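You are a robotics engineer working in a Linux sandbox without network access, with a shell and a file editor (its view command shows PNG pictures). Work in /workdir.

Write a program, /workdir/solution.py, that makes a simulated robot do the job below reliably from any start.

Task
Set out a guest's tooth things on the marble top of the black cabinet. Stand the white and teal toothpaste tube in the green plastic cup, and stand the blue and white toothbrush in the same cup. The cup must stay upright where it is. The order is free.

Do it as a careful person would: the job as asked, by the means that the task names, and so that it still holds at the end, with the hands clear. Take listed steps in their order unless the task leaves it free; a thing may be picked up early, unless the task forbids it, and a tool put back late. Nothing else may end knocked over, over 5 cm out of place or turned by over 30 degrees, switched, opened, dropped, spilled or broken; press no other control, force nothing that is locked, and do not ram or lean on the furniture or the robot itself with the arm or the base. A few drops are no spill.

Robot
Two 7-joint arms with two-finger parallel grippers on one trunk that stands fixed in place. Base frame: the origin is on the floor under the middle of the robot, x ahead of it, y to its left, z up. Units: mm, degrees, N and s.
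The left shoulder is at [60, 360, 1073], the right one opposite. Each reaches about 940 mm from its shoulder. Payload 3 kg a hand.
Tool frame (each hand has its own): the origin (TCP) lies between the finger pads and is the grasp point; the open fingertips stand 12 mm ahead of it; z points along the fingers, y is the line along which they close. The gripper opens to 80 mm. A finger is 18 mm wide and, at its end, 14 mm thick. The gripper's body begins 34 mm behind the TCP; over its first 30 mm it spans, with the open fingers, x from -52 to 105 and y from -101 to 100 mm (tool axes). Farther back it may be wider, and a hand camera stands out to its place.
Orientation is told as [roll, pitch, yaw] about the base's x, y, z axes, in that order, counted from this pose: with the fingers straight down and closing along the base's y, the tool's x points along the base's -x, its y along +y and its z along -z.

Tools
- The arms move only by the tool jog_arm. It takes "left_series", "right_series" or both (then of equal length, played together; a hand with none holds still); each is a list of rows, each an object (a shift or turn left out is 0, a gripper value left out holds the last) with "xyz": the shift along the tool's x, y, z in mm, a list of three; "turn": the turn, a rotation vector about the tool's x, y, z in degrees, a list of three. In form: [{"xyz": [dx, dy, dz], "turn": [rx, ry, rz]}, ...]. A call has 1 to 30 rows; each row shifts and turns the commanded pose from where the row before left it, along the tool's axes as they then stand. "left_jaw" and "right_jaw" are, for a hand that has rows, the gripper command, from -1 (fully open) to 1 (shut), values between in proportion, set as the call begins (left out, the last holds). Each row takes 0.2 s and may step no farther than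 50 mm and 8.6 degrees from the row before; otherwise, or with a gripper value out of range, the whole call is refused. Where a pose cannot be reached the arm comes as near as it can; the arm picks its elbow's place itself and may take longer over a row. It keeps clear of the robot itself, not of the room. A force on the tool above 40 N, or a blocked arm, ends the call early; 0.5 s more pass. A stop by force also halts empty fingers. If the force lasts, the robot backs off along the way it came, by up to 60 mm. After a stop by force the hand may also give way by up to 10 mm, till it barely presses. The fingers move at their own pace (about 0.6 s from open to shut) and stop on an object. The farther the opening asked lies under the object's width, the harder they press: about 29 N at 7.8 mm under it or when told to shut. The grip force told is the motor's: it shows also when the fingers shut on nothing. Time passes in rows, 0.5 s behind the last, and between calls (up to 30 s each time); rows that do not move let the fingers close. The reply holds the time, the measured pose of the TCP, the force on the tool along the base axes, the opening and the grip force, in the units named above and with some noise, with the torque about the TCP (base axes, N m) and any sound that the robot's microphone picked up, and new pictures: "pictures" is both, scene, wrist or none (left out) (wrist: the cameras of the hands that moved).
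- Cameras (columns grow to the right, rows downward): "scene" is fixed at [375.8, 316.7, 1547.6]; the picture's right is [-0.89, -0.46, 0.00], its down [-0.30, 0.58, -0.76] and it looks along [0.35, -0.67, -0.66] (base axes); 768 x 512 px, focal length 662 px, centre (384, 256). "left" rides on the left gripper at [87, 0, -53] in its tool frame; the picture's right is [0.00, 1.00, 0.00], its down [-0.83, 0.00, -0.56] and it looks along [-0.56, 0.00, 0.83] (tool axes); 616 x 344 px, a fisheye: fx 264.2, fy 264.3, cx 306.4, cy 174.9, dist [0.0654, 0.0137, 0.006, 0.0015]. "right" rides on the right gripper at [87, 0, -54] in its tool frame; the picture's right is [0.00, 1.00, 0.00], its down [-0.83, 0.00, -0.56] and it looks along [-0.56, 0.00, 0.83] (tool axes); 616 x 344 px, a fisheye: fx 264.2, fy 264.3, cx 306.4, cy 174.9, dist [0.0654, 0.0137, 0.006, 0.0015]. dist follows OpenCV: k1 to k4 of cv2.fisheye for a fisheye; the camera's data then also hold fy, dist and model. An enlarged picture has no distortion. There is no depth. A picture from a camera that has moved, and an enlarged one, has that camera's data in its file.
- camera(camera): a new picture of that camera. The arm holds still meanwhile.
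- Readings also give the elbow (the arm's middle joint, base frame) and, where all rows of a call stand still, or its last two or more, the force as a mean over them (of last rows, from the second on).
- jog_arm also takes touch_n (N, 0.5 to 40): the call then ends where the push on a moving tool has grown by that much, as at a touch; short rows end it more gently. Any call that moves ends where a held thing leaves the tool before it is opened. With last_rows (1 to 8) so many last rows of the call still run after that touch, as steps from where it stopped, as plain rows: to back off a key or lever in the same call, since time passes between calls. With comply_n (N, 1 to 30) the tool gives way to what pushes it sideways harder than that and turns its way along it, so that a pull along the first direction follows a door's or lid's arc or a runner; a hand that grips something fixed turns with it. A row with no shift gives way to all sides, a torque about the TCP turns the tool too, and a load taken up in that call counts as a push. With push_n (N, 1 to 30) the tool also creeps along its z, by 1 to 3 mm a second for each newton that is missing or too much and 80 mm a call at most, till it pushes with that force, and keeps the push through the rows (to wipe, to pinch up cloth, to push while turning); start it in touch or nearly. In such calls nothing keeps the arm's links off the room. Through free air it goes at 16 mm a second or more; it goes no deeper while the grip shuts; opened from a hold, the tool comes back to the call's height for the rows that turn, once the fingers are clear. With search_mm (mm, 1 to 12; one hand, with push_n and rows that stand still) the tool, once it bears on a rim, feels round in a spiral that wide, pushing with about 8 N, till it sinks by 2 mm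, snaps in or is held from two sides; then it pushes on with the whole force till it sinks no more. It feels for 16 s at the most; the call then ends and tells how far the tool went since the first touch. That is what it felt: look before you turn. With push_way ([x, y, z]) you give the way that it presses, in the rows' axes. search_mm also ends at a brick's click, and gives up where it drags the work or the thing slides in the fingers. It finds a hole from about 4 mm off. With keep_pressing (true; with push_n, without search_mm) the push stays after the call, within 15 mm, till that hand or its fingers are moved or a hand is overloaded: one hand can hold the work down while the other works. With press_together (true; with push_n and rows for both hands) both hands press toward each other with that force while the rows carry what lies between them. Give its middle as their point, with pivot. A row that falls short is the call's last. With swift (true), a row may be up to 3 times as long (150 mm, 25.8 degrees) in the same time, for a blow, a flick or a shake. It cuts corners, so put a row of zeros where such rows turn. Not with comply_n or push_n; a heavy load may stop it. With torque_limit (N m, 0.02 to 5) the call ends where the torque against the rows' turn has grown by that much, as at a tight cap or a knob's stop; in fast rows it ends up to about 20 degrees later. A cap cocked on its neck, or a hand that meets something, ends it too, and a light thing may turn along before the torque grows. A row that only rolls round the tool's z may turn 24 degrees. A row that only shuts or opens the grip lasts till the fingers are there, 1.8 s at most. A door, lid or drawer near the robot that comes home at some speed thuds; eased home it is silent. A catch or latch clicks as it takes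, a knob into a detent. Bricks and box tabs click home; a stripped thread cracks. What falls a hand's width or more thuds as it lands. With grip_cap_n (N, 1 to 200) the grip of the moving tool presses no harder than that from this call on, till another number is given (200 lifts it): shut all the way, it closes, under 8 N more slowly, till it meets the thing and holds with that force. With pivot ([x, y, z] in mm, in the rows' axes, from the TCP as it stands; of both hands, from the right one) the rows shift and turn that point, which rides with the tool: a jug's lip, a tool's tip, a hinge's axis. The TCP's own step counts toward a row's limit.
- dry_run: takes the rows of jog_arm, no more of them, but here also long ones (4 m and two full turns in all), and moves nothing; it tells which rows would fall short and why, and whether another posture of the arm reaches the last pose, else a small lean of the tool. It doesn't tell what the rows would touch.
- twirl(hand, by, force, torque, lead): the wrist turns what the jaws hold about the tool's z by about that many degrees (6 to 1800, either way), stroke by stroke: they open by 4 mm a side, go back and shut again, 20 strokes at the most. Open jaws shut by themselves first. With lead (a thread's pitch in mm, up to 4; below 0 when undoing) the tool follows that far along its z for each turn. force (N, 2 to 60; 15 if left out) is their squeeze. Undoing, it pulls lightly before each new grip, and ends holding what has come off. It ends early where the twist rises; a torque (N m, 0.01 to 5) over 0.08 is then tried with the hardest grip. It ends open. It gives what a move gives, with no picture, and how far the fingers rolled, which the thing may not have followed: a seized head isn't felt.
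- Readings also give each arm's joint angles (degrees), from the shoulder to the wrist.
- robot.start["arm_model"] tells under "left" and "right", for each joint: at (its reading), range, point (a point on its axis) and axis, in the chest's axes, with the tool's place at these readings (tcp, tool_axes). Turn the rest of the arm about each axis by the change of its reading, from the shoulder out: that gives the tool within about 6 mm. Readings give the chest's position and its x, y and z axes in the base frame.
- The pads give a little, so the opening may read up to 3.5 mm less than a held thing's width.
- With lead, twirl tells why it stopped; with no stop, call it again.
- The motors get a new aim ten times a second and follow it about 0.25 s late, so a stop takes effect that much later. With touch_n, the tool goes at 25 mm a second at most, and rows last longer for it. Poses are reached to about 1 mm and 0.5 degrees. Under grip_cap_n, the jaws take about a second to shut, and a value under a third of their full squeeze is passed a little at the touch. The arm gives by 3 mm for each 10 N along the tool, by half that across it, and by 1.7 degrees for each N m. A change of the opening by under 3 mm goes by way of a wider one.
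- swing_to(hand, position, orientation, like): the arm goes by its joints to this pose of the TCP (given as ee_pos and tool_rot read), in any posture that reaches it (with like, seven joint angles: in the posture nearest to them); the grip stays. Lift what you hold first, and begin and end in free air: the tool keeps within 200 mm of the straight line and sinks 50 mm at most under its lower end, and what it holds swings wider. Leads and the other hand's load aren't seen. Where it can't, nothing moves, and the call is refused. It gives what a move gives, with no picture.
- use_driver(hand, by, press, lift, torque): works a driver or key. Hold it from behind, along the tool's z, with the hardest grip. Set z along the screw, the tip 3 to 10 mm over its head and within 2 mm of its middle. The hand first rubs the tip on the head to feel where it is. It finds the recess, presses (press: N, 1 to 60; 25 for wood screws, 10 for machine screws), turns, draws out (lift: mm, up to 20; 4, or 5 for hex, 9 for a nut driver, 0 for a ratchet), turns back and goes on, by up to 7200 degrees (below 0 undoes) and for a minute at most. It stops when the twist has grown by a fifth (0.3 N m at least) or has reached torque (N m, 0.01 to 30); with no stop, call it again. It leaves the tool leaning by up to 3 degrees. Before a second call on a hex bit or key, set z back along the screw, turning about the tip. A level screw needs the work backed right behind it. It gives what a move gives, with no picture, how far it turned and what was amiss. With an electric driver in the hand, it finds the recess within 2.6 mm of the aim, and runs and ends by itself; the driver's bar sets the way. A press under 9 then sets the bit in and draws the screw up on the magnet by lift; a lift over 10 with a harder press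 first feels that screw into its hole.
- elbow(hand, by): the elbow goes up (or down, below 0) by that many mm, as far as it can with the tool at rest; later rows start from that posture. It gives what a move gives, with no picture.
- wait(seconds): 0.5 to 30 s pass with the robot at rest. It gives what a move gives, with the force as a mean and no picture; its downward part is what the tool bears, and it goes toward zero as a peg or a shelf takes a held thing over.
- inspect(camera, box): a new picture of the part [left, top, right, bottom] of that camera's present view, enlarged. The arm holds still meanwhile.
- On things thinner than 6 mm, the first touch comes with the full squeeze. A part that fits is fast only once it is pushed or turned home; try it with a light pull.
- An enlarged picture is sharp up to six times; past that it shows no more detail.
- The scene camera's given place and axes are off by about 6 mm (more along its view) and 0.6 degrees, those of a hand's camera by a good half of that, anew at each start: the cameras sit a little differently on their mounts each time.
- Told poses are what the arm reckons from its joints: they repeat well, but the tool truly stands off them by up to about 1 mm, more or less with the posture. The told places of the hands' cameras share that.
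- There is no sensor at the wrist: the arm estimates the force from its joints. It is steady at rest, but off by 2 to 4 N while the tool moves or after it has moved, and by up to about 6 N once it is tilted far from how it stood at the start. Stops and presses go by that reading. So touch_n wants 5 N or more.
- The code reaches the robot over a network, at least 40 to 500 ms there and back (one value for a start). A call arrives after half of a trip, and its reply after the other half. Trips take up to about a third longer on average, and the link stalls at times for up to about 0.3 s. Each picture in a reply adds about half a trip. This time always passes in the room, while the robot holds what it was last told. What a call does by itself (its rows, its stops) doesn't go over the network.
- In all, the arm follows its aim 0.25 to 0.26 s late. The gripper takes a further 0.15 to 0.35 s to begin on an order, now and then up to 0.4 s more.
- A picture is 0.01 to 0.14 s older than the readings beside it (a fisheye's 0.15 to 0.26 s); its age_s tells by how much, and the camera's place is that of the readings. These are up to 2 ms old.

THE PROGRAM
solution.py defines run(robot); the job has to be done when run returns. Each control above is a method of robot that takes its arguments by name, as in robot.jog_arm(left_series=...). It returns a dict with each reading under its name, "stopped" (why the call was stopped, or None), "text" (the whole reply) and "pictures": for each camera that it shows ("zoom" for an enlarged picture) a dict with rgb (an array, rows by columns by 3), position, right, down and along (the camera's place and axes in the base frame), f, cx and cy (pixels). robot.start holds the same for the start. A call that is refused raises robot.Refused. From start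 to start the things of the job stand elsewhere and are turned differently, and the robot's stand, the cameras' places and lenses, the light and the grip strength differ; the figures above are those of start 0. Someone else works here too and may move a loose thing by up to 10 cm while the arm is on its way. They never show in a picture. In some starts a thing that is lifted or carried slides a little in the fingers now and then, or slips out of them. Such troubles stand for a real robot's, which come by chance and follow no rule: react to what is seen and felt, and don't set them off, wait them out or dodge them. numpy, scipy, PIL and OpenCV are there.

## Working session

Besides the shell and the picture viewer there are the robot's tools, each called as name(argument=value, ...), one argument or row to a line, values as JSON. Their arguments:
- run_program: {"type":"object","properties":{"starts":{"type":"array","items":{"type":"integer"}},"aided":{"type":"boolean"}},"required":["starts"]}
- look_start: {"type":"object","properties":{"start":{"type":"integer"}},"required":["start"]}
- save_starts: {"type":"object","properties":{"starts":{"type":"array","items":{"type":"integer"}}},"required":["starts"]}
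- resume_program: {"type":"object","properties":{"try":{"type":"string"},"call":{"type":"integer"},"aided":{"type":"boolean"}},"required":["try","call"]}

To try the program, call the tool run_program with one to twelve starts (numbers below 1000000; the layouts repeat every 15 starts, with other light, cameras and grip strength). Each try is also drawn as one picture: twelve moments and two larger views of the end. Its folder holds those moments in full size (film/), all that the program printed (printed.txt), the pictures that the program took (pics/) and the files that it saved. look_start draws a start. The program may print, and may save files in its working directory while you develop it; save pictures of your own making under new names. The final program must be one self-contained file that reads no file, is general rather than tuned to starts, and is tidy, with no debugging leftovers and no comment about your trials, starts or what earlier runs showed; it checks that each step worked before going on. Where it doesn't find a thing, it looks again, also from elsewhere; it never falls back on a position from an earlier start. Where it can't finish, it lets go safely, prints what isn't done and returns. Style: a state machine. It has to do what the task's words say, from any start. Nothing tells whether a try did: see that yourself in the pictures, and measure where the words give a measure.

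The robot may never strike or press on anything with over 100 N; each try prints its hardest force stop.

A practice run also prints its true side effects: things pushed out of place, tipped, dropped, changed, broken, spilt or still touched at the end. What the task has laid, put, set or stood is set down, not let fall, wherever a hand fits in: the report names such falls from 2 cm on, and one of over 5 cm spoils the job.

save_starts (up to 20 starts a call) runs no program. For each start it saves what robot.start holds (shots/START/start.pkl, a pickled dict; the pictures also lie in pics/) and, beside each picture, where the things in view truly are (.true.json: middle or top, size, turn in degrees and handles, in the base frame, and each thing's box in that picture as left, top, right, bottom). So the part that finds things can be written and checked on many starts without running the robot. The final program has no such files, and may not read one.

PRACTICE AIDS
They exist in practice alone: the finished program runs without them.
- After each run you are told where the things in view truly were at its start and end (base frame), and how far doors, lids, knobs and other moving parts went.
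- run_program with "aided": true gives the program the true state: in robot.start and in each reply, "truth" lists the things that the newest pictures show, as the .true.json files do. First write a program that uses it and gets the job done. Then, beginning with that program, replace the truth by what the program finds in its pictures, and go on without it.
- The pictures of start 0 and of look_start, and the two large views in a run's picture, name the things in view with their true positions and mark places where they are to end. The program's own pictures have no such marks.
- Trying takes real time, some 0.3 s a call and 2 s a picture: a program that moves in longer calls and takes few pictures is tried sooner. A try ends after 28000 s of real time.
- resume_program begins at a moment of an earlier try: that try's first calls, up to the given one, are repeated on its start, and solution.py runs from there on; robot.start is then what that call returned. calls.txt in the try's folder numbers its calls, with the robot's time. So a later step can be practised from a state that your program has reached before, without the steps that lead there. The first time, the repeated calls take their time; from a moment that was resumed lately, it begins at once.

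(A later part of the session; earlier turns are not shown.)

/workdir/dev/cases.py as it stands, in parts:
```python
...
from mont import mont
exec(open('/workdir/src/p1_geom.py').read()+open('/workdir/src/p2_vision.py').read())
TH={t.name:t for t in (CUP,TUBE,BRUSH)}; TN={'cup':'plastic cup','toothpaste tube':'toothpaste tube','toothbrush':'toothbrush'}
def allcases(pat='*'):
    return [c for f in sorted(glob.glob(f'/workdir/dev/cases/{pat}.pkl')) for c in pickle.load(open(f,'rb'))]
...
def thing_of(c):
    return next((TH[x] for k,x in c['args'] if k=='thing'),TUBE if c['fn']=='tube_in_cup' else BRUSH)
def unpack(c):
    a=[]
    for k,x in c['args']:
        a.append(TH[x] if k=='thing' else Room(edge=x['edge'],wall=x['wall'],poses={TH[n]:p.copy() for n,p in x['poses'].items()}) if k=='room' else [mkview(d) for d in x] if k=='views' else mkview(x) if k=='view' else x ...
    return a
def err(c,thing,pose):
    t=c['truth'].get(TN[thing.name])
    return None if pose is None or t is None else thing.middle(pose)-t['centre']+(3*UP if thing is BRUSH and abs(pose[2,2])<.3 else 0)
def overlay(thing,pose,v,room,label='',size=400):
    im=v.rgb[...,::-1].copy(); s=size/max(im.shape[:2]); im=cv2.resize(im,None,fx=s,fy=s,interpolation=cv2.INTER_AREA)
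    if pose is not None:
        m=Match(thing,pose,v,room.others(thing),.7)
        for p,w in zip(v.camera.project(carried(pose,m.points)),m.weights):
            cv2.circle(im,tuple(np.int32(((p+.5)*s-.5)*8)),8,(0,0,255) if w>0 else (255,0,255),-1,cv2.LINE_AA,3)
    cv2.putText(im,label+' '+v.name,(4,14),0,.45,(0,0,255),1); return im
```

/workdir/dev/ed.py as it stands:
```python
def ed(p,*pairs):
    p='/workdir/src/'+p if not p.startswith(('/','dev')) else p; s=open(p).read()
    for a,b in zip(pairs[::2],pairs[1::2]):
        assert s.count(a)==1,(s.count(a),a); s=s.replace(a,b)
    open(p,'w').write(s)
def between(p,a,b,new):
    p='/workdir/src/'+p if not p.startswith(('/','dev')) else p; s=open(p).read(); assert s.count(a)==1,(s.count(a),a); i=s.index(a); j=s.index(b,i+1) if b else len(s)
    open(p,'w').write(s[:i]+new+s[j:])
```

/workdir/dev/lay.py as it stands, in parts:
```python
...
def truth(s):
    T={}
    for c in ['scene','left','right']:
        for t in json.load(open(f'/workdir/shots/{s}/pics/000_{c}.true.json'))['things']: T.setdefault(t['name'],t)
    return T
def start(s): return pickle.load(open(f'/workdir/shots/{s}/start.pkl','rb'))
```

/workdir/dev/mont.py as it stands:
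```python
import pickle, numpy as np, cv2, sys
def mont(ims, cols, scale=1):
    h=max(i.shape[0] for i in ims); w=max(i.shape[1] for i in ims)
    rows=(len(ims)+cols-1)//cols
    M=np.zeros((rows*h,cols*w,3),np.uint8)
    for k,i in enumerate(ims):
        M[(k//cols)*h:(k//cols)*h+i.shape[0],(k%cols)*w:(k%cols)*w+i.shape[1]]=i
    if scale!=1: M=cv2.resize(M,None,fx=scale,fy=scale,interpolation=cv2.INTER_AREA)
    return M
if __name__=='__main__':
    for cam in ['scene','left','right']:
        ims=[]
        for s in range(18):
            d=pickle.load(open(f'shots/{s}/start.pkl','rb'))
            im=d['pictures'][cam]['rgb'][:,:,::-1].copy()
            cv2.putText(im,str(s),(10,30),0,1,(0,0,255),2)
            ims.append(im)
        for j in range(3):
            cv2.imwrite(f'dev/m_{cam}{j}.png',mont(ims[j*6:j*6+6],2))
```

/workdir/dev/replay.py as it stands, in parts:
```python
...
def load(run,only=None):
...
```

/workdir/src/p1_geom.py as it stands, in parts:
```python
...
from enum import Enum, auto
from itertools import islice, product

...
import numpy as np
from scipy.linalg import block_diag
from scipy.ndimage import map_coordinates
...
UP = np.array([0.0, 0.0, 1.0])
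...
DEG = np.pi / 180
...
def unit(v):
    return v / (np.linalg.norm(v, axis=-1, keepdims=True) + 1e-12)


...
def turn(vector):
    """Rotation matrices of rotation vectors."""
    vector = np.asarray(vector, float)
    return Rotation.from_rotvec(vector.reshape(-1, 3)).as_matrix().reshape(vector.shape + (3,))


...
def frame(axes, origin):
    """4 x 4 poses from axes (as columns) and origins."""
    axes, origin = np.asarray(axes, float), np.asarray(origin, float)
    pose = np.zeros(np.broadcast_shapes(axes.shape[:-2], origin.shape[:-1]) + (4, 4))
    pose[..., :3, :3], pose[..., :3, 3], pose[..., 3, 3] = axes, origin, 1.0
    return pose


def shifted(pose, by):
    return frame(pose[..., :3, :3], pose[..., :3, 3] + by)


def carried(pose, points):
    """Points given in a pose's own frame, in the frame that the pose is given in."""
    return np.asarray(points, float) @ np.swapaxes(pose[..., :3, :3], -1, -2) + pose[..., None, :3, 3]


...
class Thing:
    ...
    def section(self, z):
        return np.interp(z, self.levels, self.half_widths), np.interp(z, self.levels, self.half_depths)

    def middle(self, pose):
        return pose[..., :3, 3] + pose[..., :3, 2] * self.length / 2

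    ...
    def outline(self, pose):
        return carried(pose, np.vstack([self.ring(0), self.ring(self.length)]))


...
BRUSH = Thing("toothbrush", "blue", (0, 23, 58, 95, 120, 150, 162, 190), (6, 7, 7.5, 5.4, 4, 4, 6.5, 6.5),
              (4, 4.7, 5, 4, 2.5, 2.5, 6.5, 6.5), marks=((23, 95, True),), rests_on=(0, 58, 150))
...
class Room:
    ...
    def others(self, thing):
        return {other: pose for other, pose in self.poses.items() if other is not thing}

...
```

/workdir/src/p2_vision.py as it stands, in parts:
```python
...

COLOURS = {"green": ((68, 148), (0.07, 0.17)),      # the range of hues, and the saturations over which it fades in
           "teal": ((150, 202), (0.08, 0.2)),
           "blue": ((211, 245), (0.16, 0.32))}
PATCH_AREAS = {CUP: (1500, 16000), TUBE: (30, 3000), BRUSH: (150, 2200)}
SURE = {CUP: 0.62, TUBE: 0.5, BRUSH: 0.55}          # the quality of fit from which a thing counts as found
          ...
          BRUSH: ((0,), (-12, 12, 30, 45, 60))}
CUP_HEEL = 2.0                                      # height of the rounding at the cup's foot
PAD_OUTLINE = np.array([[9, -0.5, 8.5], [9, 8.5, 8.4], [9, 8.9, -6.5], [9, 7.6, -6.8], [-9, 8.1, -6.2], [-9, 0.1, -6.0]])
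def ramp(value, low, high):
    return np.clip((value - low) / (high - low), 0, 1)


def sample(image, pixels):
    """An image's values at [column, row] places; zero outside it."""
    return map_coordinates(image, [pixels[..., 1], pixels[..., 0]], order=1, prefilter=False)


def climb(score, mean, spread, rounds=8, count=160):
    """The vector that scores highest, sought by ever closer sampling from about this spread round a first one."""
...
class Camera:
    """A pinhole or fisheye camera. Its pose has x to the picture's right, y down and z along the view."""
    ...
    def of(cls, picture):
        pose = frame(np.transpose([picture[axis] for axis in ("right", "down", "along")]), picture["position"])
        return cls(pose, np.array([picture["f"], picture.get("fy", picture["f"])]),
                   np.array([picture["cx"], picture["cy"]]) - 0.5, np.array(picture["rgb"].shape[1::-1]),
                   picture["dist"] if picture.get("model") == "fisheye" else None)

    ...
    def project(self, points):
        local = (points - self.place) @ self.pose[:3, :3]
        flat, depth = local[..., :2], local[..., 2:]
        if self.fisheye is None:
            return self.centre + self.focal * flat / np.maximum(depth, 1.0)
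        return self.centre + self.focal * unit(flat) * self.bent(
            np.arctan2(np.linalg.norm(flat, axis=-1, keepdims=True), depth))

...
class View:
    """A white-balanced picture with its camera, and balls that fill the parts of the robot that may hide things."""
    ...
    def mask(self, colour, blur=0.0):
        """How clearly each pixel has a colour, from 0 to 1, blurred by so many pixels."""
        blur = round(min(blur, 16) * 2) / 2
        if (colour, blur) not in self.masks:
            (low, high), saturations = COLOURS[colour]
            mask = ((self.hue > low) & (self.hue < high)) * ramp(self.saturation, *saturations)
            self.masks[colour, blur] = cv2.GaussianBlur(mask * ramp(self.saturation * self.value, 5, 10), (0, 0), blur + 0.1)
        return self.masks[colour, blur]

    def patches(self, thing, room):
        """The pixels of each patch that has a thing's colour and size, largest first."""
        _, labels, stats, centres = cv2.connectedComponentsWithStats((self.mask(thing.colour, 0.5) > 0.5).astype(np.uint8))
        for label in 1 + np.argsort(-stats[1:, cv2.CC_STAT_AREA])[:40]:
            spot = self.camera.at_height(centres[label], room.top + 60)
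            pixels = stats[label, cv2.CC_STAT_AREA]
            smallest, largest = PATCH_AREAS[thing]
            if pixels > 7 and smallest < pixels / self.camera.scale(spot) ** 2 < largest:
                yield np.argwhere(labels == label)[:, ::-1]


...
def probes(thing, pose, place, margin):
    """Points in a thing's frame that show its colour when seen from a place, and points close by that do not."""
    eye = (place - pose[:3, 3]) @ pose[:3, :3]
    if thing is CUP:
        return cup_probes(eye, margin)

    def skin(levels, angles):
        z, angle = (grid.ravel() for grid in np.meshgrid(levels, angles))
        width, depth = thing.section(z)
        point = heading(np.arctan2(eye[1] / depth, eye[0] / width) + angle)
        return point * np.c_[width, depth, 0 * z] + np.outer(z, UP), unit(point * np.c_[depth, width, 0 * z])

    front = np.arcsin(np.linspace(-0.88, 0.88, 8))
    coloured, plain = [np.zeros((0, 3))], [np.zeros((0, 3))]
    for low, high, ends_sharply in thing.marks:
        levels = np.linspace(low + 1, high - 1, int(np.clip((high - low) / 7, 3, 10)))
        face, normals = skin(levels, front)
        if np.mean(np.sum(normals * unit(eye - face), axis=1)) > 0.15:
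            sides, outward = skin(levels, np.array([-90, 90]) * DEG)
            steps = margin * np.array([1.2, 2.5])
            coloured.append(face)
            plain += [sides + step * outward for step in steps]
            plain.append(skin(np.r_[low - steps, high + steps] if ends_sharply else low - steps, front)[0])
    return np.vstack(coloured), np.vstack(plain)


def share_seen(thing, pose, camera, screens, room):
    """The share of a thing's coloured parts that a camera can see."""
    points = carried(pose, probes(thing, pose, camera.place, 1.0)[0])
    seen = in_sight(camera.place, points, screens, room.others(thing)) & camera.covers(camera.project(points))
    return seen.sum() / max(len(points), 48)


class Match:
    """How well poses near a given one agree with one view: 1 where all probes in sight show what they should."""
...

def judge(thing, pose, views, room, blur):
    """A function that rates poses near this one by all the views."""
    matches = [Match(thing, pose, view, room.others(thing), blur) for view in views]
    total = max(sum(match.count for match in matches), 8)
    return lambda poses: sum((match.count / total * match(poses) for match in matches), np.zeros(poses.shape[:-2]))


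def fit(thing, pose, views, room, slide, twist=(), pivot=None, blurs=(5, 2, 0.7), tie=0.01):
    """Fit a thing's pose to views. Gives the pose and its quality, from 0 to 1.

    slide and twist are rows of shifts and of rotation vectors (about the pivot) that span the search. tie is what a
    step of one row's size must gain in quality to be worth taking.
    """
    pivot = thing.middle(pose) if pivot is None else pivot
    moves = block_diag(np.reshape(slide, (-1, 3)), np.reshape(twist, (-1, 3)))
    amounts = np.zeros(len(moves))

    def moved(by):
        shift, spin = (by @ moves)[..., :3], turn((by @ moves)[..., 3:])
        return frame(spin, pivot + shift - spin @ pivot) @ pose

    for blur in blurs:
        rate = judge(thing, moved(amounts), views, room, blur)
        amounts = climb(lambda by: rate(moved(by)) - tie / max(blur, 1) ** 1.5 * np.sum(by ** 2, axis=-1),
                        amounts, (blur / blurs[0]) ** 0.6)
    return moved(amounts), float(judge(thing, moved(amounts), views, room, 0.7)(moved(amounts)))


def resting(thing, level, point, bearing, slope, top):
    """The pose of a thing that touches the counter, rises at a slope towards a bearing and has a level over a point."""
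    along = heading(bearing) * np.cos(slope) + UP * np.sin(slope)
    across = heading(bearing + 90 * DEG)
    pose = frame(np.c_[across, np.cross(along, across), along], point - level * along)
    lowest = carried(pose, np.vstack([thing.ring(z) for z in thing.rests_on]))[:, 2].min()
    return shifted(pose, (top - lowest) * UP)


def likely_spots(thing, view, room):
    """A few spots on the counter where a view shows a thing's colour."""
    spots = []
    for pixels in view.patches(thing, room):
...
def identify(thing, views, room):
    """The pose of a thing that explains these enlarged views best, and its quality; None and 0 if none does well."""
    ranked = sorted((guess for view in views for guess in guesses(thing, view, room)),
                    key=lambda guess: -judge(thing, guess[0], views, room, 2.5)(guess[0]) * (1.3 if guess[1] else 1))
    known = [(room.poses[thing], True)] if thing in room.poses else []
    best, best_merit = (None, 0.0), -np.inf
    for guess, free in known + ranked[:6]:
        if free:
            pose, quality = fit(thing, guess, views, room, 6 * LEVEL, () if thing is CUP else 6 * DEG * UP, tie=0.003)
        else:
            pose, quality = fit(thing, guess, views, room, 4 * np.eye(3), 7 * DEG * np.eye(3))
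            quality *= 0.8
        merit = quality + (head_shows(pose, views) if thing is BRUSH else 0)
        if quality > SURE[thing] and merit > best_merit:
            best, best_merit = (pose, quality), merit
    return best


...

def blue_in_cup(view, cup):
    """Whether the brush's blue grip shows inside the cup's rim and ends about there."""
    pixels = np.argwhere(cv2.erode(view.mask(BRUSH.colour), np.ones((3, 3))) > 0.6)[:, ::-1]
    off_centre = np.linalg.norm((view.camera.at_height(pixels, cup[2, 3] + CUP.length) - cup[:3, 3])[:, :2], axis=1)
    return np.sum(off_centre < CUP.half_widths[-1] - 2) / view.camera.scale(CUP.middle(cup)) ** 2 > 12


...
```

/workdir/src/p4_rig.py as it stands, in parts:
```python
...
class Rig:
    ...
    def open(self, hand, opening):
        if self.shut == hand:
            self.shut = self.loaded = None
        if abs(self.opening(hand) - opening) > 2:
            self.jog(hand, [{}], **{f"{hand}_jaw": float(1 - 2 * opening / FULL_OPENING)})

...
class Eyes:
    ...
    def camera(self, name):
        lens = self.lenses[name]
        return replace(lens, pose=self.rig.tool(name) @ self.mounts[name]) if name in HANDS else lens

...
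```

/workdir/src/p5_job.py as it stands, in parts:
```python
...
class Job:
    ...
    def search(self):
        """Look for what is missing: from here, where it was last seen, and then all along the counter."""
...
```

View /workdir/dev/v.png

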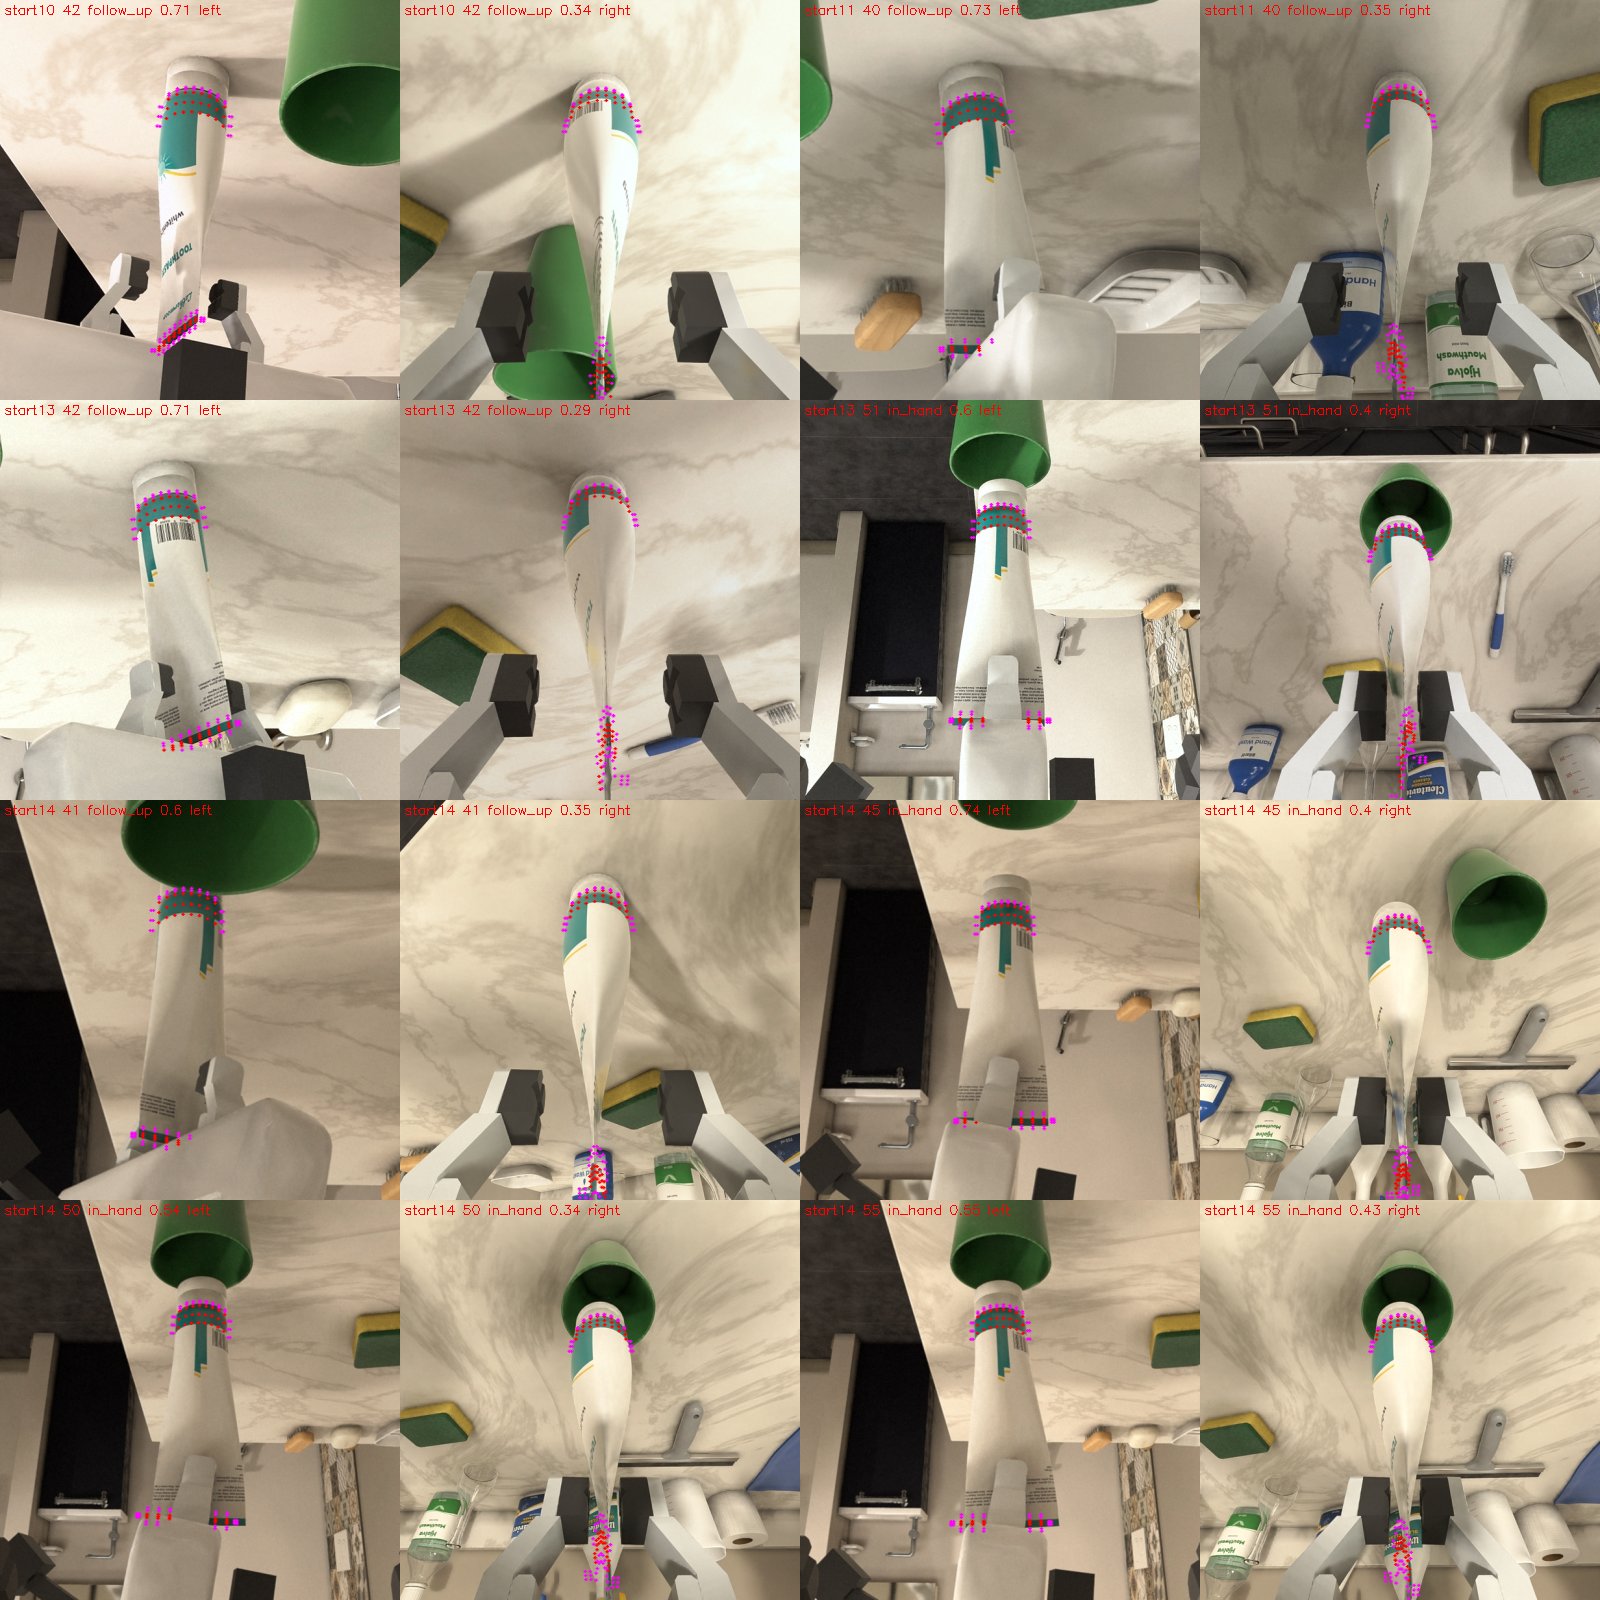

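```bash
cd /workdir; cat > /tmp/e.py <<'E'
import sys; sys.path.insert(0,'/workdir/dev')
from ed import *
ed('p1_geom.py',"from scipy.linalg import block_diag","from scipy.linalg import block_diag, null_space")
ed('p2_vision.py',
"CUP_HEEL = 2.0 ","AIM_ERROR = 0.4 * DEG                               # by which a camera may look otherwise than it is told to\nCUP_HEEL = 2.0 ",
"""        levels = np.linspace(low + 1, high - 1, int(np.clip((high - low) / 7, 3, 10)))
        face, normals = skin(levels, front)
        if np.mean(np.sum(normals * unit(eye - face), axis=1)) > 0.15:
            sides, outward = skin(levels, np.array([-90, 90]) * DEG)
            steps = margin * np.array([1.2, 2.5])
            coloured.append(face)
""","""        half_width, half_depth = thing.section(high)
        edge_on = np.linalg.norm(unit(eye - high * UP) * [half_depth / half_width, 1, 0]) < 0.2
        if not edge_on:
            levels = np.linspace(low + 1, high - 1, int(np.clip((high - low) / 7, 3, 10)))
            sides, outward = skin(levels, np.array([-90, 90]) * DEG)
            steps = margin * np.array([1.2, 2.5])
            coloured.append(skin(levels, front)[0])
""")
between('p2_vision.py',"def judge(","def resting(",'''def judge(thing, pose, views, room, blur):
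    """A function that rates poses near this one by all the views, each of which may see them somewhat shifted."""
    matches = [Match(thing, pose, view, room.others(thing), blur) for view in views]
    total = max(sum(match.count for match in matches), 8)
    return lambda poses, shifts=repeat(0): sum(
        match.count / total * match(shifted(poses, shift)) for match, shift in zip(matches, shifts))


def disagreements(views, point, slide):
    """Rows of shifts, one for each view, that errors of aim may cause and that no sliding of the point explains."""
    rays = [point - view.camera.place for view in views]
    errors = block_diag(*[AIM_ERROR * np.linalg.norm(ray) * null_space(ray[None]).T for ray in rays])
    return null_space(np.tile(slide, len(views)) @ np.linalg.pinv(errors)).T @ errors


def fit(thing, pose, views, room, slide, twist=(), pivot=None, blurs=(5, 2, 0.7), tie=0.01):
    """Fit a thing's pose to views. Gives the pose and its quality, from 0 to 1.

    slide and twist are rows of shifts and of rotation vectors (about the pivot) that span the search. tie is what a
    step of one row's size must gain in quality to be worth taking.
    """
    if not views:
        return pose, 0.0
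    pivot = thing.middle(pose) if pivot is None else pivot
    moves = block_diag(slide, np.reshape(twist, (-1, 3)), disagreements(views, thing.middle(pose), slide))
    amounts = np.zeros(len(moves))

    def moved(by):
        shift, spin, *view_shifts = np.split(by @ moves, 2 + len(views), axis=-1)
        return frame(turn(spin), pivot + shift - turn(spin) @ pivot) @ pose, view_shifts

    for blur in blurs:
        rate = judge(thing, moved(amounts)[0], views, room, blur)
        amounts = climb(lambda by: rate(*moved(by)) - tie / max(blur, 1) ** 1.5 * np.sum(by ** 2, axis=-1),
                        amounts, (blur / blurs[0]) ** 0.6)
    best, shifts = moved(amounts)
    return best, float(judge(thing, best, views, room, 0.7)(best, shifts))


''')
ed('p1_geom.py',"import islice, product","import islice, product, repeat")
ed('p2_vision.py',"""            quality *= 0.8
""","""            quality *= 0.8
        quality *= ramp(np.mean([share_seen(thing, pose, view.camera, view.screens, room) for view in views]), 0, 0.7)
""")
E
python3 /tmp/e.py; cat > dev/t2.py <<'E'
"""t2.py PAT [thing] [by] : rerun vision cases with the present source; writes /tmp/t2_PAT.pkl"""
from cases import *
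out=[]
for c in allcases(sys.argv[1]):
    th=thing_of(c)
    if c['fn']=='blue_in_cup' or len(sys.argv)>2 and sys.argv[2] not in th.name or len(sys.argv)>3 and sys.argv[3]!=c['by']: continue
    a=unpack(c); r=globals()[c['fn']](*a,**c['kw']); o=c['old']
    if c['fn']=='tube_in_cup': r,o=(r,float(r is not None)),(o,float(o is not None))
    out.append((c['run'],c['call'],th.name,c['by'],o[1],err(c,th,o[0]),r[1],err(c,th,r[0])))
pickle.dump(out,open('/tmp/t2_%s.pkl'%sys.argv[1].replace('*','').replace('[','').replace(']',''),'wb'))
E
cat > dev/t2s.py <<'E'
import pickle,glob,numpy as np,collections
R=[r for f in glob.glob('/tmp/t2_*.pkl') for r in pickle.load(open(f,'rb'))]
G=collections.defaultdict(list)
for r in R: G[r[2],r[3]].append(r)
for k,v in sorted(G.items()):
    print(k,len(v))
    for nm,i in (('old',4),('new',6)):
        ok=[(r[i],np.linalg.norm(r[i+1])) for r in v if r[i+1] is not None and np.linalg.norm(r[i+1])<20]
        gh=[round(float(r[i]),2) for r in v if r[i+1] is not None and np.linalg.norm(r[i+1])>=20 and r[i]>.3]
        if ok: q,e=np.array(ok).T; print('   ',nm,len(ok),'q',np.percentile(q,[0,10,50]).round(2),'err',np.percentile(e,[50,90,100]).round(1),'ghosts',gh)
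E
cd dev; export OMP_NUM_THREADS=1 OPENBLAS_NUM_THREADS=1; rm -f /tmp/t2_*; time (python3 t2.py '010_start1*' & python3 t2.py '010_start[2-9]'; wait); python3 t2s.py
```

```text
('cup', 'find') 54
    old 23 q [0.72 0.84 0.92] err [ 6.7 10.2 11.4] ghosts []
    new 20 q [0.72 0.83 0.91] err [ 7.   9.7 10.3] ghosts []
('cup', 'track_cup') 211
    old 211 q [0.78 0.87 0.93] err [ 1.5  3.5 15. ] ghosts []
    new 211 q [0.78 0.87 0.93] err [ 1.5  3.5 15. ] ghosts []
('toothbrush', 'find') 34
    old 25 q [0.81 0.83 0.87] err [ 5.5  9.8 19.4] ghosts [0.66, 0.87]
    new 25 q [0.81 0.83 0.87] err [ 5.5  9.8 19.4] ghosts [0.66, 0.87]
('toothbrush', 'find_again') 14
    old 14 q [0.74 0.82 0.85] err [2.1 3.1 3.9] ghosts []
    new 14 q [0.85 0.85 0.86] err [2.  3.3 4.2] ghosts []
('toothbrush', 'follow_up') 27
    old 23 q [0.68 0.74 0.83] err [1.7 3.  6.1] ghosts [0.31]
    new 23 q [0.69 0.86 0.9 ] err [1.4 2.4 2.8] ghosts [0.34]
('toothbrush', 'in_hand') 21
    old 21 q [0.49 0.73 0.87] err [ 3.6  6.8 15.9] ghosts []
    new 21 q [0.53 0.73 0.88] err [ 3.7  4.9 12.4] ghosts []
('toothpaste tube', 'find') 122
    old 84 q [0.54 0.64 0.76] err [ 4.8  8.7 11.1] ghosts [0.76, 0.5, 0.87, 0.75, 0.52, 0.8, 0.6, 0.58, 0.73, 0.66, 0.76, 0.62, 0.64, 0.58, 0.59, 0.73, 0.6, 0.76]
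    new 88 q [0.51 0.63 0.75] err [ 4.7  8.7 11.1] ghosts [0.54, 0.87, 0.6, 0.62, 0.51]
('toothpaste tube', 'find_again') 26
    old 15 q [0.56 0.58 0.63] err [1.6 2.6 7.5] ghosts [0.55, 0.54]
    new 24 q [0.67 0.68 0.75] err [1.9 2.5 6.4] ghosts []
('toothpaste tube', 'follow_up') 31
    old 29 q [0.38 0.41 0.53] err [ 1.1  2.5 12.2] ghosts []
    new 29 q [0.51 0.61 0.7 ] err [0.9 1.9 2.6] ghosts []
('toothpaste tube', 'in_hand') 19
    old 19 q [0.43 0.49 0.58] err [1.4 2.8 3.9] ghosts []
    new 19 q [0.62 0.66 0.72] err [1.7 2.2 2.9] ghosts []
('toothpaste tube', 'look_into_cup') 26
    old 18 q [1. 1. 1.] err [1.8 5.6 7.7] ghosts []
    new 19 q [1. 1. 1.] err [1.3 5.4 5.6] ghosts []
real	1m10.610s
user	2m18.169s
sys	0m1.123s
```

```bash
cd /workdir/dev; cat > t3.py <<'E'
from cases import *
R=[r for f in glob.glob('/tmp/t2_*.pkl') for r in pickle.load(open(f,'rb'))]
sel=[r for r in R if r[7] is not None and (r[2]=='toothbrush' and (r[3]=='find' and np.linalg.norm(r[7])>15 or r[3]=='in_hand' and (np.linalg.norm(r[7])>5.5 or r[6]<.65)) or r[2]=='toothpaste tube' and r[3]=='follow_up' and .1<r[6]<.58)]
ims=[]
for c in allcases():
    for r in sel:
        if (c['run'],c['call'],c['by'],thing_of(c).name)==(r[0],r[1],r[3],r[2]):
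            a=unpack(c); th=thing_of(c); p,q=globals()[c['fn']](*a,**c['kw']); print(r[:4],round(q,2),r[7].round(1),c['truth'][TN[th.name]]['tilt'],np.degrees(np.arcsin(p[2,2])).round(1))
            views=[x for x in a if isinstance(x,list)][0]; room=[x for x in a if isinstance(x,Room)][0]
            ims+=[overlay(th,p,v,room,f"{c['run'][4:]} {c['call']} {c['by']} {q:.2f}") for v in views]
cv2.imwrite('/workdir/dev/v.png',mont(ims[:16],4))
E
python3 t3.py
```

```text
('010_start11', 18, 'toothbrush', 'find') 0.81 [ -0.6 -19.4   0. ] 0 0.0
('010_start12', 223, 'toothbrush', 'in_hand') 0.53 [ -1.3 -10.6   6.2] 91 75.5
('010_start12', 227, 'toothbrush', 'in_hand') 0.61 [-0.4 -4.3 -0.6] 72 71.3
('010_start12', 231, 'toothbrush', 'in_hand') 0.73 [-0.7 -6.3  2.5] 92 88.7
('010_start2', 22, 'toothbrush', 'find') 0.66 [248.6 250.    0. ] 0 0.0
('010_start6', 42, 'toothpaste tube', 'follow_up') 0.51 [-0.4 -0.   0.5] 0 90.0
('010_start7', 22, 'toothbrush', 'find') 0.87 [-36.7  64.8   0. ] 0 0.0
```

View /workdir/dev/v.png

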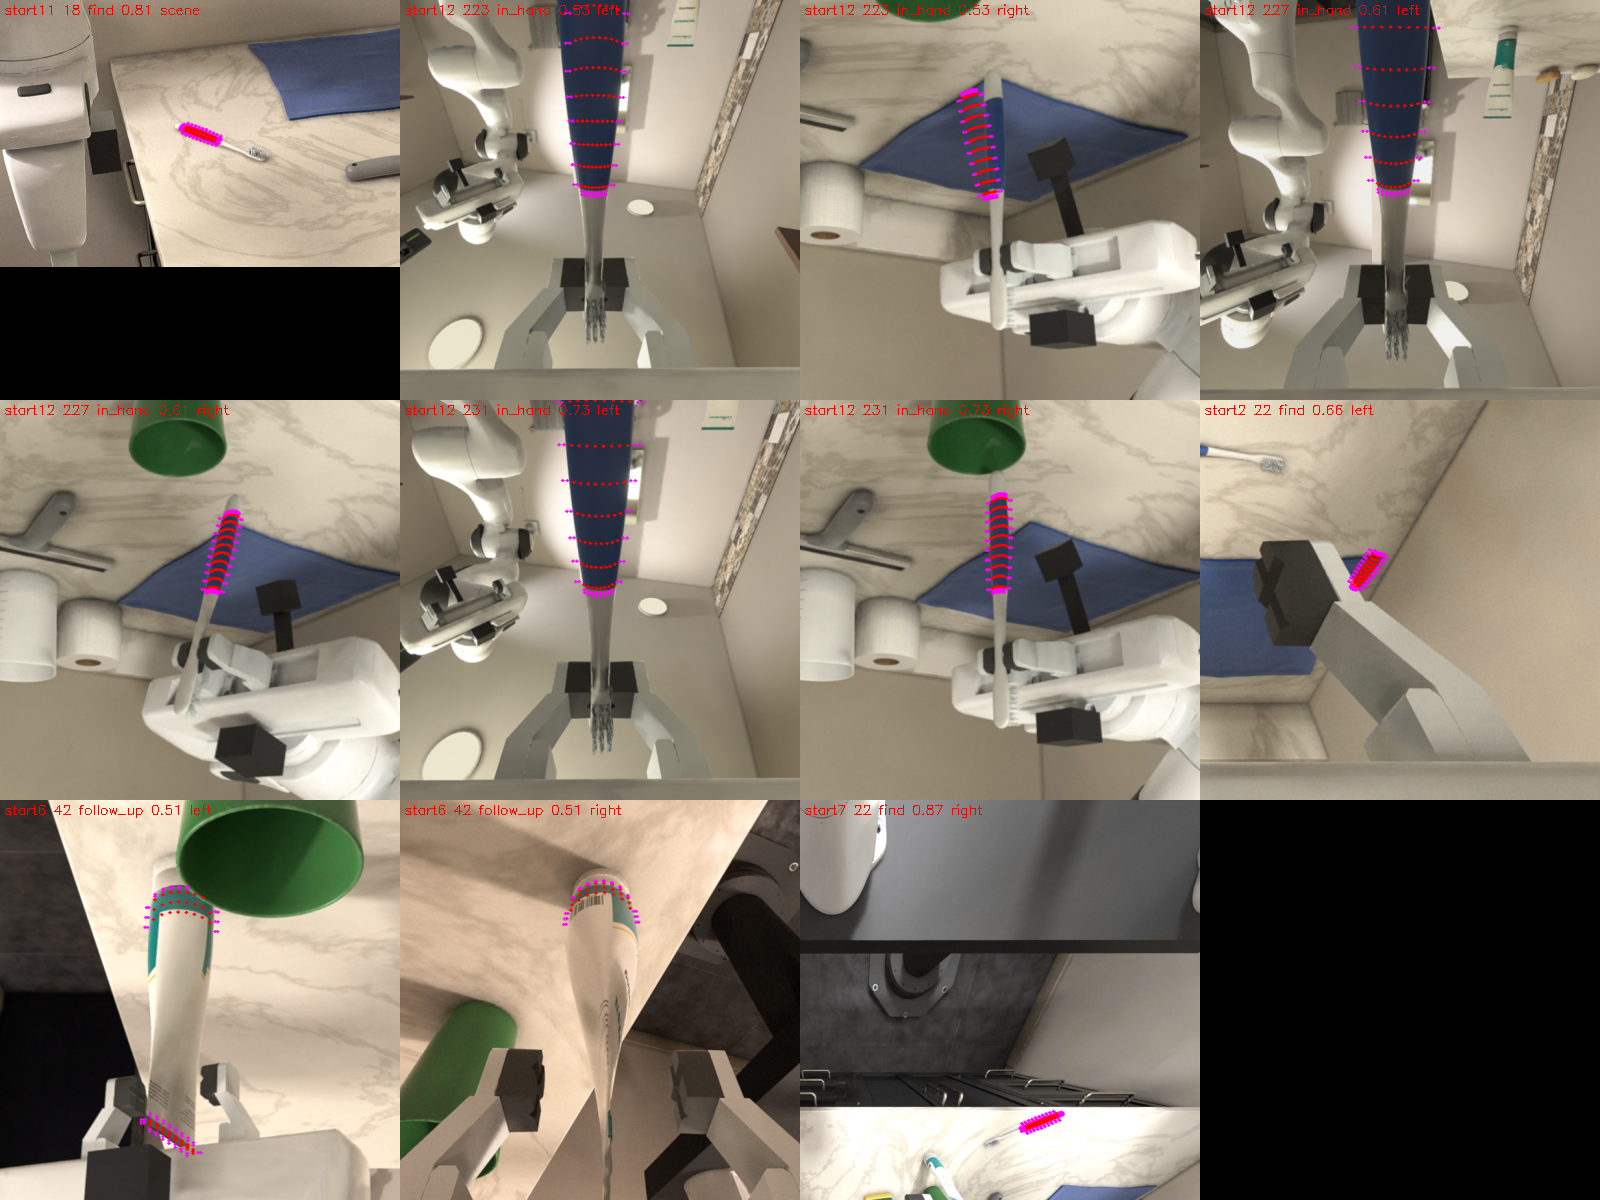

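```bash
cd /workdir/dev; cat > t4.py <<'E'
from cases import *
n=0
for c in allcases():
    if thing_of(c) is BRUSH and c['by'] in('in_hand','find_again') and c['old'][0] is not None:
        a=unpack(c); p=c['old'][0]; views=[x for x in a if isinstance(x,list)][0]; room=[x for x in a if isinstance(x,Room)][0]
        for v in views:
            m=Match(BRUSH,p,v,room.others(BRUSH),.7); px=v.camera.project(carried(p,m.points[:m.count]))
            if m.count<20: continue
            b=[np.percentile(sample(im,px),[25,50,75]) for im in (v.hue,v.saturation,v.value)]
            mask=(v.mask('blue')>.5).astype(np.uint8); hull=cv2.convexHull(np.int32(v.camera.project(BRUSH.outline(p)).clip(-5000,5000))); ex=np.zeros_like(mask); cv2.fillConvexPoly(ex,hull,1); ex=cv2.dilate(ex,np.ones((41,41)))
            k=cv2.erode(mask*(1-ex),np.ones((15,15)))>0
            s=f"{c['run'][9:]:>2} {c['call']:3} {c['by'][:4]} {v.name:5} brush h{b[0].round()} s{b[1].round(2)} v{b[2][1]:.0f}"
            if k.sum()>1500: print(s,' cloth',*[np.percentile(im[k],[10,50,90]).round(r) for im,r in ((v.hue,0),(v.saturation,2))],np.median(v.value[k]).round())
            elif c['by']=='in_hand': print(s)
E
python3 t4.py
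```

```text
10  83 in_h left  brush h[223. 224. 225.] s[0.48 0.51 0.53] v97
10  83 in_h right brush h[222. 222. 223.] s[0.51 0.58 0.61] v127
10  87 in_h left  brush h[223. 224. 224.] s[0.48 0.51 0.53] v101
10  87 in_h right brush h[222. 223. 223.] s[0.47 0.58 0.6 ] v119
11  66 find left  brush h[222. 223. 224.] s[0.5  0.57 0.58] v190  cloth [223. 224. 225.] [0.45 0.5  0.55] 169.0
11  66 find right brush h[222. 223. 224.] s[0.47 0.54 0.57] v172  cloth [224. 225. 226.] [0.39 0.44 0.5 ] 122.0
11  82 in_h left  brush h[223. 223. 224.] s[0.47 0.51 0.54] v96
11  82 in_h right brush h[222. 223. 223.] s[0.52 0.61 0.64] v147
11  86 in_h left  brush h[223. 223. 224.] s[0.48 0.51 0.53] v94
11  86 in_h right brush h[222. 222. 223.] s[0.46 0.59 0.62] v96  cloth [220. 221. 223.] [0.45 0.72 0.75] 155.0
12 207 find left  brush h[222. 223. 224.] s[0.52 0.57 0.59] v150  cloth [222. 223. 224.] [0.49 0.55 0.59] 127.0
12 207 find right brush h[223. 223. 224.] s[0.35 0.54 0.56] v153  cloth [223. 224. 225.] [0.43 0.48 0.54] 124.0
12 223 in_h left  brush h[222. 223. 223.] s[0.49 0.5  0.53] v75
12 223 in_h right brush h[224. 225. 225.] s[0.36 0.37 0.39] v97  cloth [224. 224. 226.] [0.34 0.38 0.43] 102.0
12 227 in_h left  brush h[221. 222. 223.] s[0.47 0.5  0.52] v70
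12 227 in_h right brush h[222. 222. 224.] s[0.4  0.55 0.62] v93  cloth [224. 225. 226.] [0.35 0.38 0.42] 101.0
12 231 in_h left  brush h[222. 222. 223.] s[0.47 0.5  0.52] v75
12 231 in_h right brush h[222. 223. 224.] s[0.47 0.54 0.6 ] v100  cloth [224. 225. 226.] [0.34 0.37 0.41] 89.0
13  84 in_h left  brush h[223. 224. 225.] s[0.47 0.5  0.52] v97
13  84 in_h right brush h[222. 223. 224.] s[0.5  0.62 0.66] v141
13  88 in_h left  brush h[223. 224. 225.] s[0.47 0.5  0.52] v101
13  88 in_h right brush h[222. 223. 224.] s[0.44 0.61 0.65] v107
14  73 find left  brush h[223. 224. 224.] s[0.47 0.54 0.57] v168  cloth [223. 225. 226.] [0.42 0.48 0.53] 144.0
14  73 find right brush h[223. 224. 225.] s[0.48 0.55 0.58] v164  cloth [224. 225. 226.] [0.36 0.41 0.46] 124.0
14  92 find left  brush h[223. 224. 225.] s[0.44 0.51 0.53] v110  cloth [223. 224. 225.] [0.44 0.5  0.54] 128.0
14  92 find right brush h[224. 224. 225.] s[0.38 0.49 0.54] v117  cloth [224. 225. 226.] [0.4  0.46 0.52] 141.0
14 107 in_h left  brush h[223. 224. 226.] s[0.44 0.49 0.52] v74
14 107 in_h right brush h[222. 223. 224.] s[0.46 0.58 0.62] v130  cloth [225. 225. 226.] [0.33 0.36 0.4 ] 138.0
14 111 in_h left  brush h[223. 224. 225.] s[0.46 0.5  0.53] v73
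14 111 in_h right brush h[222. 223. 224.] s[0.41 0.57 0.6 ] v101
 2 253 find left  brush h[223. 223. 224.] s[0.48 0.52 0.56] v200  cloth [223. 224. 225.] [0.4  0.44 0.48] 166.0
 2 253 find right brush h[223. 223. 224.] s[0.46 0.54 0.56] v200  cloth [224. 224. 225.] [0.39 0.42 0.46] 123.0
 2 270 in_h left  brush h[222. 223. 224.] s[0.51 0.54 0.58] v103
 2 270 in_h right brush h[222. 223. 223.] s[0.49 0.61 0.63] v191  cloth [224. 225. 226.] [0.36 0.38 0.41] 133.0
 2 274 in_h left  brush h[222. 223. 224.] s[0.51 0.54 0.57] v101
 2 274 in_h right brush h[222. 223. 223.] s[0.46 0.6  0.62] v136
 6  69 find right brush h[223. 224. 225.] s[0.5  0.54 0.56] v158  cloth [224. 225. 226.] [0.41 0.45 0.46] 172.0
 6  83 find right brush h[224. 225. 226.] s[0.45 0.53 0.55] v129  cloth [225. 226. 227.] [0.4  0.44 0.45] 158.0
 6 100 in_h left  brush h[223. 224. 225.] s[0.48 0.51 0.54] v79
 6 100 in_h right brush h[223. 223. 224.] s[0.48 0.57 0.61] v116  cloth [225. 226. 227.] [0.35 0.38 0.42] 137.0
 6 104 in_h left  brush h[224. 224. 225.] s[0.49 0.51 0.53] v86
 6 104 in_h right brush h[223. 224. 225.] s[0.42 0.57 0.61] v106
 7  68 find right brush h[223. 224. 224.] s[0.48 0.51 0.53] v207  cloth [225. 226. 226.] [0.37 0.4  0.41] 147.0
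 7 102 in_h left  brush h[222. 223. 223.] s[0.48 0.51 0.53] v89
 7 102 in_h right brush h[222. 223. 223.] s[0.54 0.62 0.63] v177  cloth [225. 225. 226.] [0.37 0.39 0.41] 159.0
 7 106 in_h left  brush h[222. 222. 223.] s[0.49 0.51 0.53] v99
 7 106 in_h right brush h[222. 222. 223.] s[0.51 0.61 0.63] v165  cloth [220. 221. 223.] [0.49 0.68 0.72] 169.0
 8  80 in_h left  brush h[223. 224. 225.] s[0.46 0.52 0.55] v128
 8  80 in_h right brush h[222. 223. 223.] s[0.51 0.6  0.62] v172  cloth [225. 225. 226.] [0.36 0.38 0.41] 131.0
 8  84 in_h left  brush h[223. 224. 225.] s[0.46 0.53 0.56] v124
 8  84 in_h right brush h[222. 223. 224.] s[0.47 0.6  0.62] v149  cloth [220. 221. 226.] [0.37 0.59 0.72] 140.0
 9  68 find left  brush h[223. 223. 224.] s[0.43 0.56 0.58] v146  cloth [223. 223. 224.] [0.46 0.5  0.55] 147.0
 9  68 find right brush h[222. 223. 224.] s[0.44 0.56 0.58] v134  cloth [223. 224. 225.] [0.43 0.47 0.5 ] 139.0
 9  87 find left  brush h[223. 224. 224.] s[0.46 0.56 0.58] v151  cloth [223. 223. 224.] [0.49 0.53 0.57] 147.0
 9  87 find right brush h[223. 223. 224.] s[0.48 0.55 0.57] v145  cloth [223. 224. 226.] [0.42 0.45 0.49] 143.0
 9 103 in_h left  brush h[222. 223. 224.] s[0.48 0.52 0.54] v75
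 9 103 in_h right brush h[221. 222. 223.] s[0.47 0.6  0.64] v83  cloth [223. 225. 227.] [0.35 0.38 0.42] 109.0
 9 107 in_h left  brush h[222. 223. 224.] s[0.49 0.51 0.54] v76
 9 107 in_h right brush h[222. 222. 223.] s[0.44 0.59 0.63] v89
```

```bash
cd /workdir; cat > /tmp/e.py <<'E'
import sys; sys.path.insert(0,'/workdir/dev')
from ed import *
between('p2_vision.py',"COLOURS = {","PATCH_AREAS",'''# The range of hues, and how clearly the colour counts at some saturations. The brush is of a deeper blue than cloth.
COLOURS = {"green": ((68, 148), (0.08, 0.17), (0, 1)),
           "teal": ((150, 202), (0.09, 0.2), (0, 1)),
           "blue": ((211, 245), (0.16, 0.26, 0.4, 0.48), (0, 0.4, 0.45, 1))}
COLOURED = 0.35                                     # the clearness from which a pixel belongs to a patch
''')
ed('p2_vision.py',"""            (low, high), saturations = COLOURS[colour]
            mask = ((self.hue > low) & (self.hue < high)) * ramp(self.saturation, *saturations)
""","""            (low, high), *curve = COLOURS[colour]
            mask = ((self.hue > low) & (self.hue < high)) * np.interp(self.saturation, *curve).astype(np.float32)
""",
"""        _, labels, stats, centres = cv2.connectedComponentsWithStats((self.mask(thing.colour, 0.5) > 0.5).astype(np.uint8))
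""","""        _, labels, stats, centres = cv2.connectedComponentsWithStats(np.uint8(self.mask(thing.colour, 0.5) > COLOURED))
""","np.ones((3, 3))) > 0.6)","np.ones((3, 3))) > COLOURED)")
E
python3 /tmp/e.py; cd dev; export OMP_NUM_THREADS=1 OPENBLAS_NUM_THREADS=1; rm -f /tmp/t2_*; time (python3 t2.py '010_start1*' & python3 t2.py '010_start[2-9]'; wait); python3 t2s.py; python3 t3.py
```

```text
('cup', 'find') 54
    old 23 q [0.72 0.84 0.92] err [ 6.7 10.2 11.4] ghosts []
    new 20 q [0.72 0.83 0.91] err [ 7.   9.7 10.3] ghosts []
('cup', 'track_cup') 211
    old 211 q [0.78 0.87 0.93] err [ 1.5  3.5 15. ] ghosts []
    new 211 q [0.78 0.87 0.94] err [ 1.5  3.5 14.8] ghosts []
('toothbrush', 'find') 34
    old 25 q [0.81 0.83 0.87] err [ 5.5  9.8 19.4] ghosts [0.66, 0.87]
    new 25 q [0.73 0.76 0.8 ] err [ 6.   9.5 19.4] ghosts [0.58, 0.74]
('toothbrush', 'find_again') 14
    old 14 q [0.74 0.82 0.85] err [2.1 3.1 3.9] ghosts []
    new 14 q [0.79 0.8  0.82] err [1.7 3.1 4.7] ghosts []
('toothbrush', 'follow_up') 27
    old 23 q [0.68 0.74 0.83] err [1.7 3.  6.1] ghosts [0.31]
    new 23 q [0.64 0.82 0.86] err [1.2 2.3 2.8] ghosts [0.3]
('toothbrush', 'in_hand') 21
    old 21 q [0.49 0.73 0.87] err [ 3.6  6.8 15.9] ghosts []
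    new 21 q [0.68 0.75 0.83] err [3.5 4.6 6.8] ghosts []
('toothpaste tube', 'find') 122
    old 84 q [0.54 0.64 0.76] err [ 4.8  8.7 11.1] ghosts [0.76, 0.5, 0.87, 0.75, 0.52, 0.8, 0.6, 0.58, 0.73, 0.66, 0.76, 0.62, 0.64, 0.58, 0.59, 0.73, 0.6, 0.76]
    new 89 q [0.51 0.63 0.75] err [ 4.8  8.9 12.6] ghosts [0.54, 0.53, 0.54, 0.62, 0.66, 0.51]
('toothpaste tube', 'find_again') 26
    old 15 q [0.56 0.58 0.63] err [1.6 2.6 7.5] ghosts [0.55, 0.54]
    new 24 q [0.67 0.68 0.75] err [1.9 2.6 6.5] ghosts []
('toothpaste tube', 'follow_up') 31
    old 29 q [0.38 0.41 0.53] err [ 1.1  2.5 12.2] ghosts []
    new 29 q [0.5  0.61 0.69] err [0.9 2.  2.6] ghosts []
('toothpaste tube', 'in_hand') 19
    old 19 q [0.43 0.49 0.58] err [1.4 2.8 3.9] ghosts []
    new 19 q [0.62 0.65 0.72] err [1.7 2.2 2.9] ghosts []
('toothpaste tube', 'look_into_cup') 26
    old 18 q [1. 1. 1.] err [1.8 5.6 7.7] ghosts []
    new 19 q [1. 1. 1.] err [1.3 5.4 5.7] ghosts []
('010_start11', 18, 'toothbrush', 'find') 0.76 [ -1.  -19.4   0. ] 0 0.0
('010_start12', 231, 'toothbrush', 'in_hand') 0.77 [-0.8 -6.3  2.5] 92 88.4
('010_start2', 22, 'toothbrush', 'find') 0.58 [243.  247.5   0. ] 0 0.0
('010_start6', 42, 'toothpaste tube', 'follow_up') 0.5 [-0.4  0.   0.5] 0 90.0
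('010_start7', 22, 'toothbrush', 'find') 0.74 [-35.9  63.4   0. ] 0 0.0
real	1m18.677s
user	2m33.507s
sys	0m1.062s
```

```bash
cd /workdir/dev; cat lay.py; cat > t5.py <<'E'
from cases import *
import json,os
rows=[]
for d in sorted(glob.glob('/workdir/shots/*')):
    st=pickle.load(open(d+'/start.pkl','rb'))
    for cam,p in st['pictures'].items():
        T=json.load(open(glob.glob(f'{d}/pics/*{cam}.true.json')[0])); T=T['things'] if isinstance(T,dict) else T
        t=[x for x in T if x['name']=='toothbrush']
        if not t: continue
        l,u,r,b=[int(x) for x in t[0]['box']]; v=View(p['rgb'],Camera.of(p))
        sl=np.s_[max(u,0):b+1,max(l,0):r+1]
        k=cv2.erode(np.uint8(v.mask('blue')>.2),np.ones((3,3)))[sl]>0
        if k.sum()>40: rows.append((round(float(np.percentile(v.saturation[sl][k],70)),2),os.path.basename(d),cam,int(k.sum()),int(np.median(v.value[sl][k]))))
rows.sort(); print(len(rows),rows[:20],np.percentile([r[0] for r in rows],[10,50,90]))
E
python3 t5.py
```

```text
import json,pickle,numpy as np
def truth(s):
    T={}
    for c in ['scene','left','right']:
        for t in json.load(open(f'/workdir/shots/{s}/pics/000_{c}.true.json'))['things']: T.setdefault(t['name'],t)
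    return T
def start(s): return pickle.load(open(f'/workdir/shots/{s}/start.pkl','rb'))Traceback (most recent call last):
  File "/workdir/dev/t5.py", line 10, in <module>
    l,u,r,b=[int(x) for x in t[0]['box']]; v=View(p['rgb'],Camera.of(p))
                             ~~~~^^^^^^^
KeyError: 'box'
```

```bash
cd /workdir/dev; python3 -c "
from lay import *
print(truth(0)['toothbrush'])"; sed -i "s/t\[0\]\['box'\]/[v for k,v in t[0].items() if 'box' in k or 'pic' in k][0]/" t5.py; python3 t5.py
```

```text
{'name': 'toothbrush', 'centre': [716.0, -82.0, 868.0], 'size': [190.0, 15.0, 17.0], 'yaw': -140.0, 'tilt': 0, 'foot_top_z': [860.0, 877.0], 'handles': [[745.0, -57.0, 864.0]], 'box': [207, 381, 359, 420]}Traceback (most recent call last):
  File "/workdir/dev/t5.py", line 10, in <module>
    l,u,r,b=[int(x) for x in [v for k,v in t[0].items() if 'box' in k or 'pic' in k][0]]; v=View(p['rgb'],Camera.of(p))
                             ~~~~~~~~~~~~~~~~~~~~~~~~~~~~~~~~~~~~~~~~~~~~~~~~~~~~~~~^^^
IndexError: list index out of range
```

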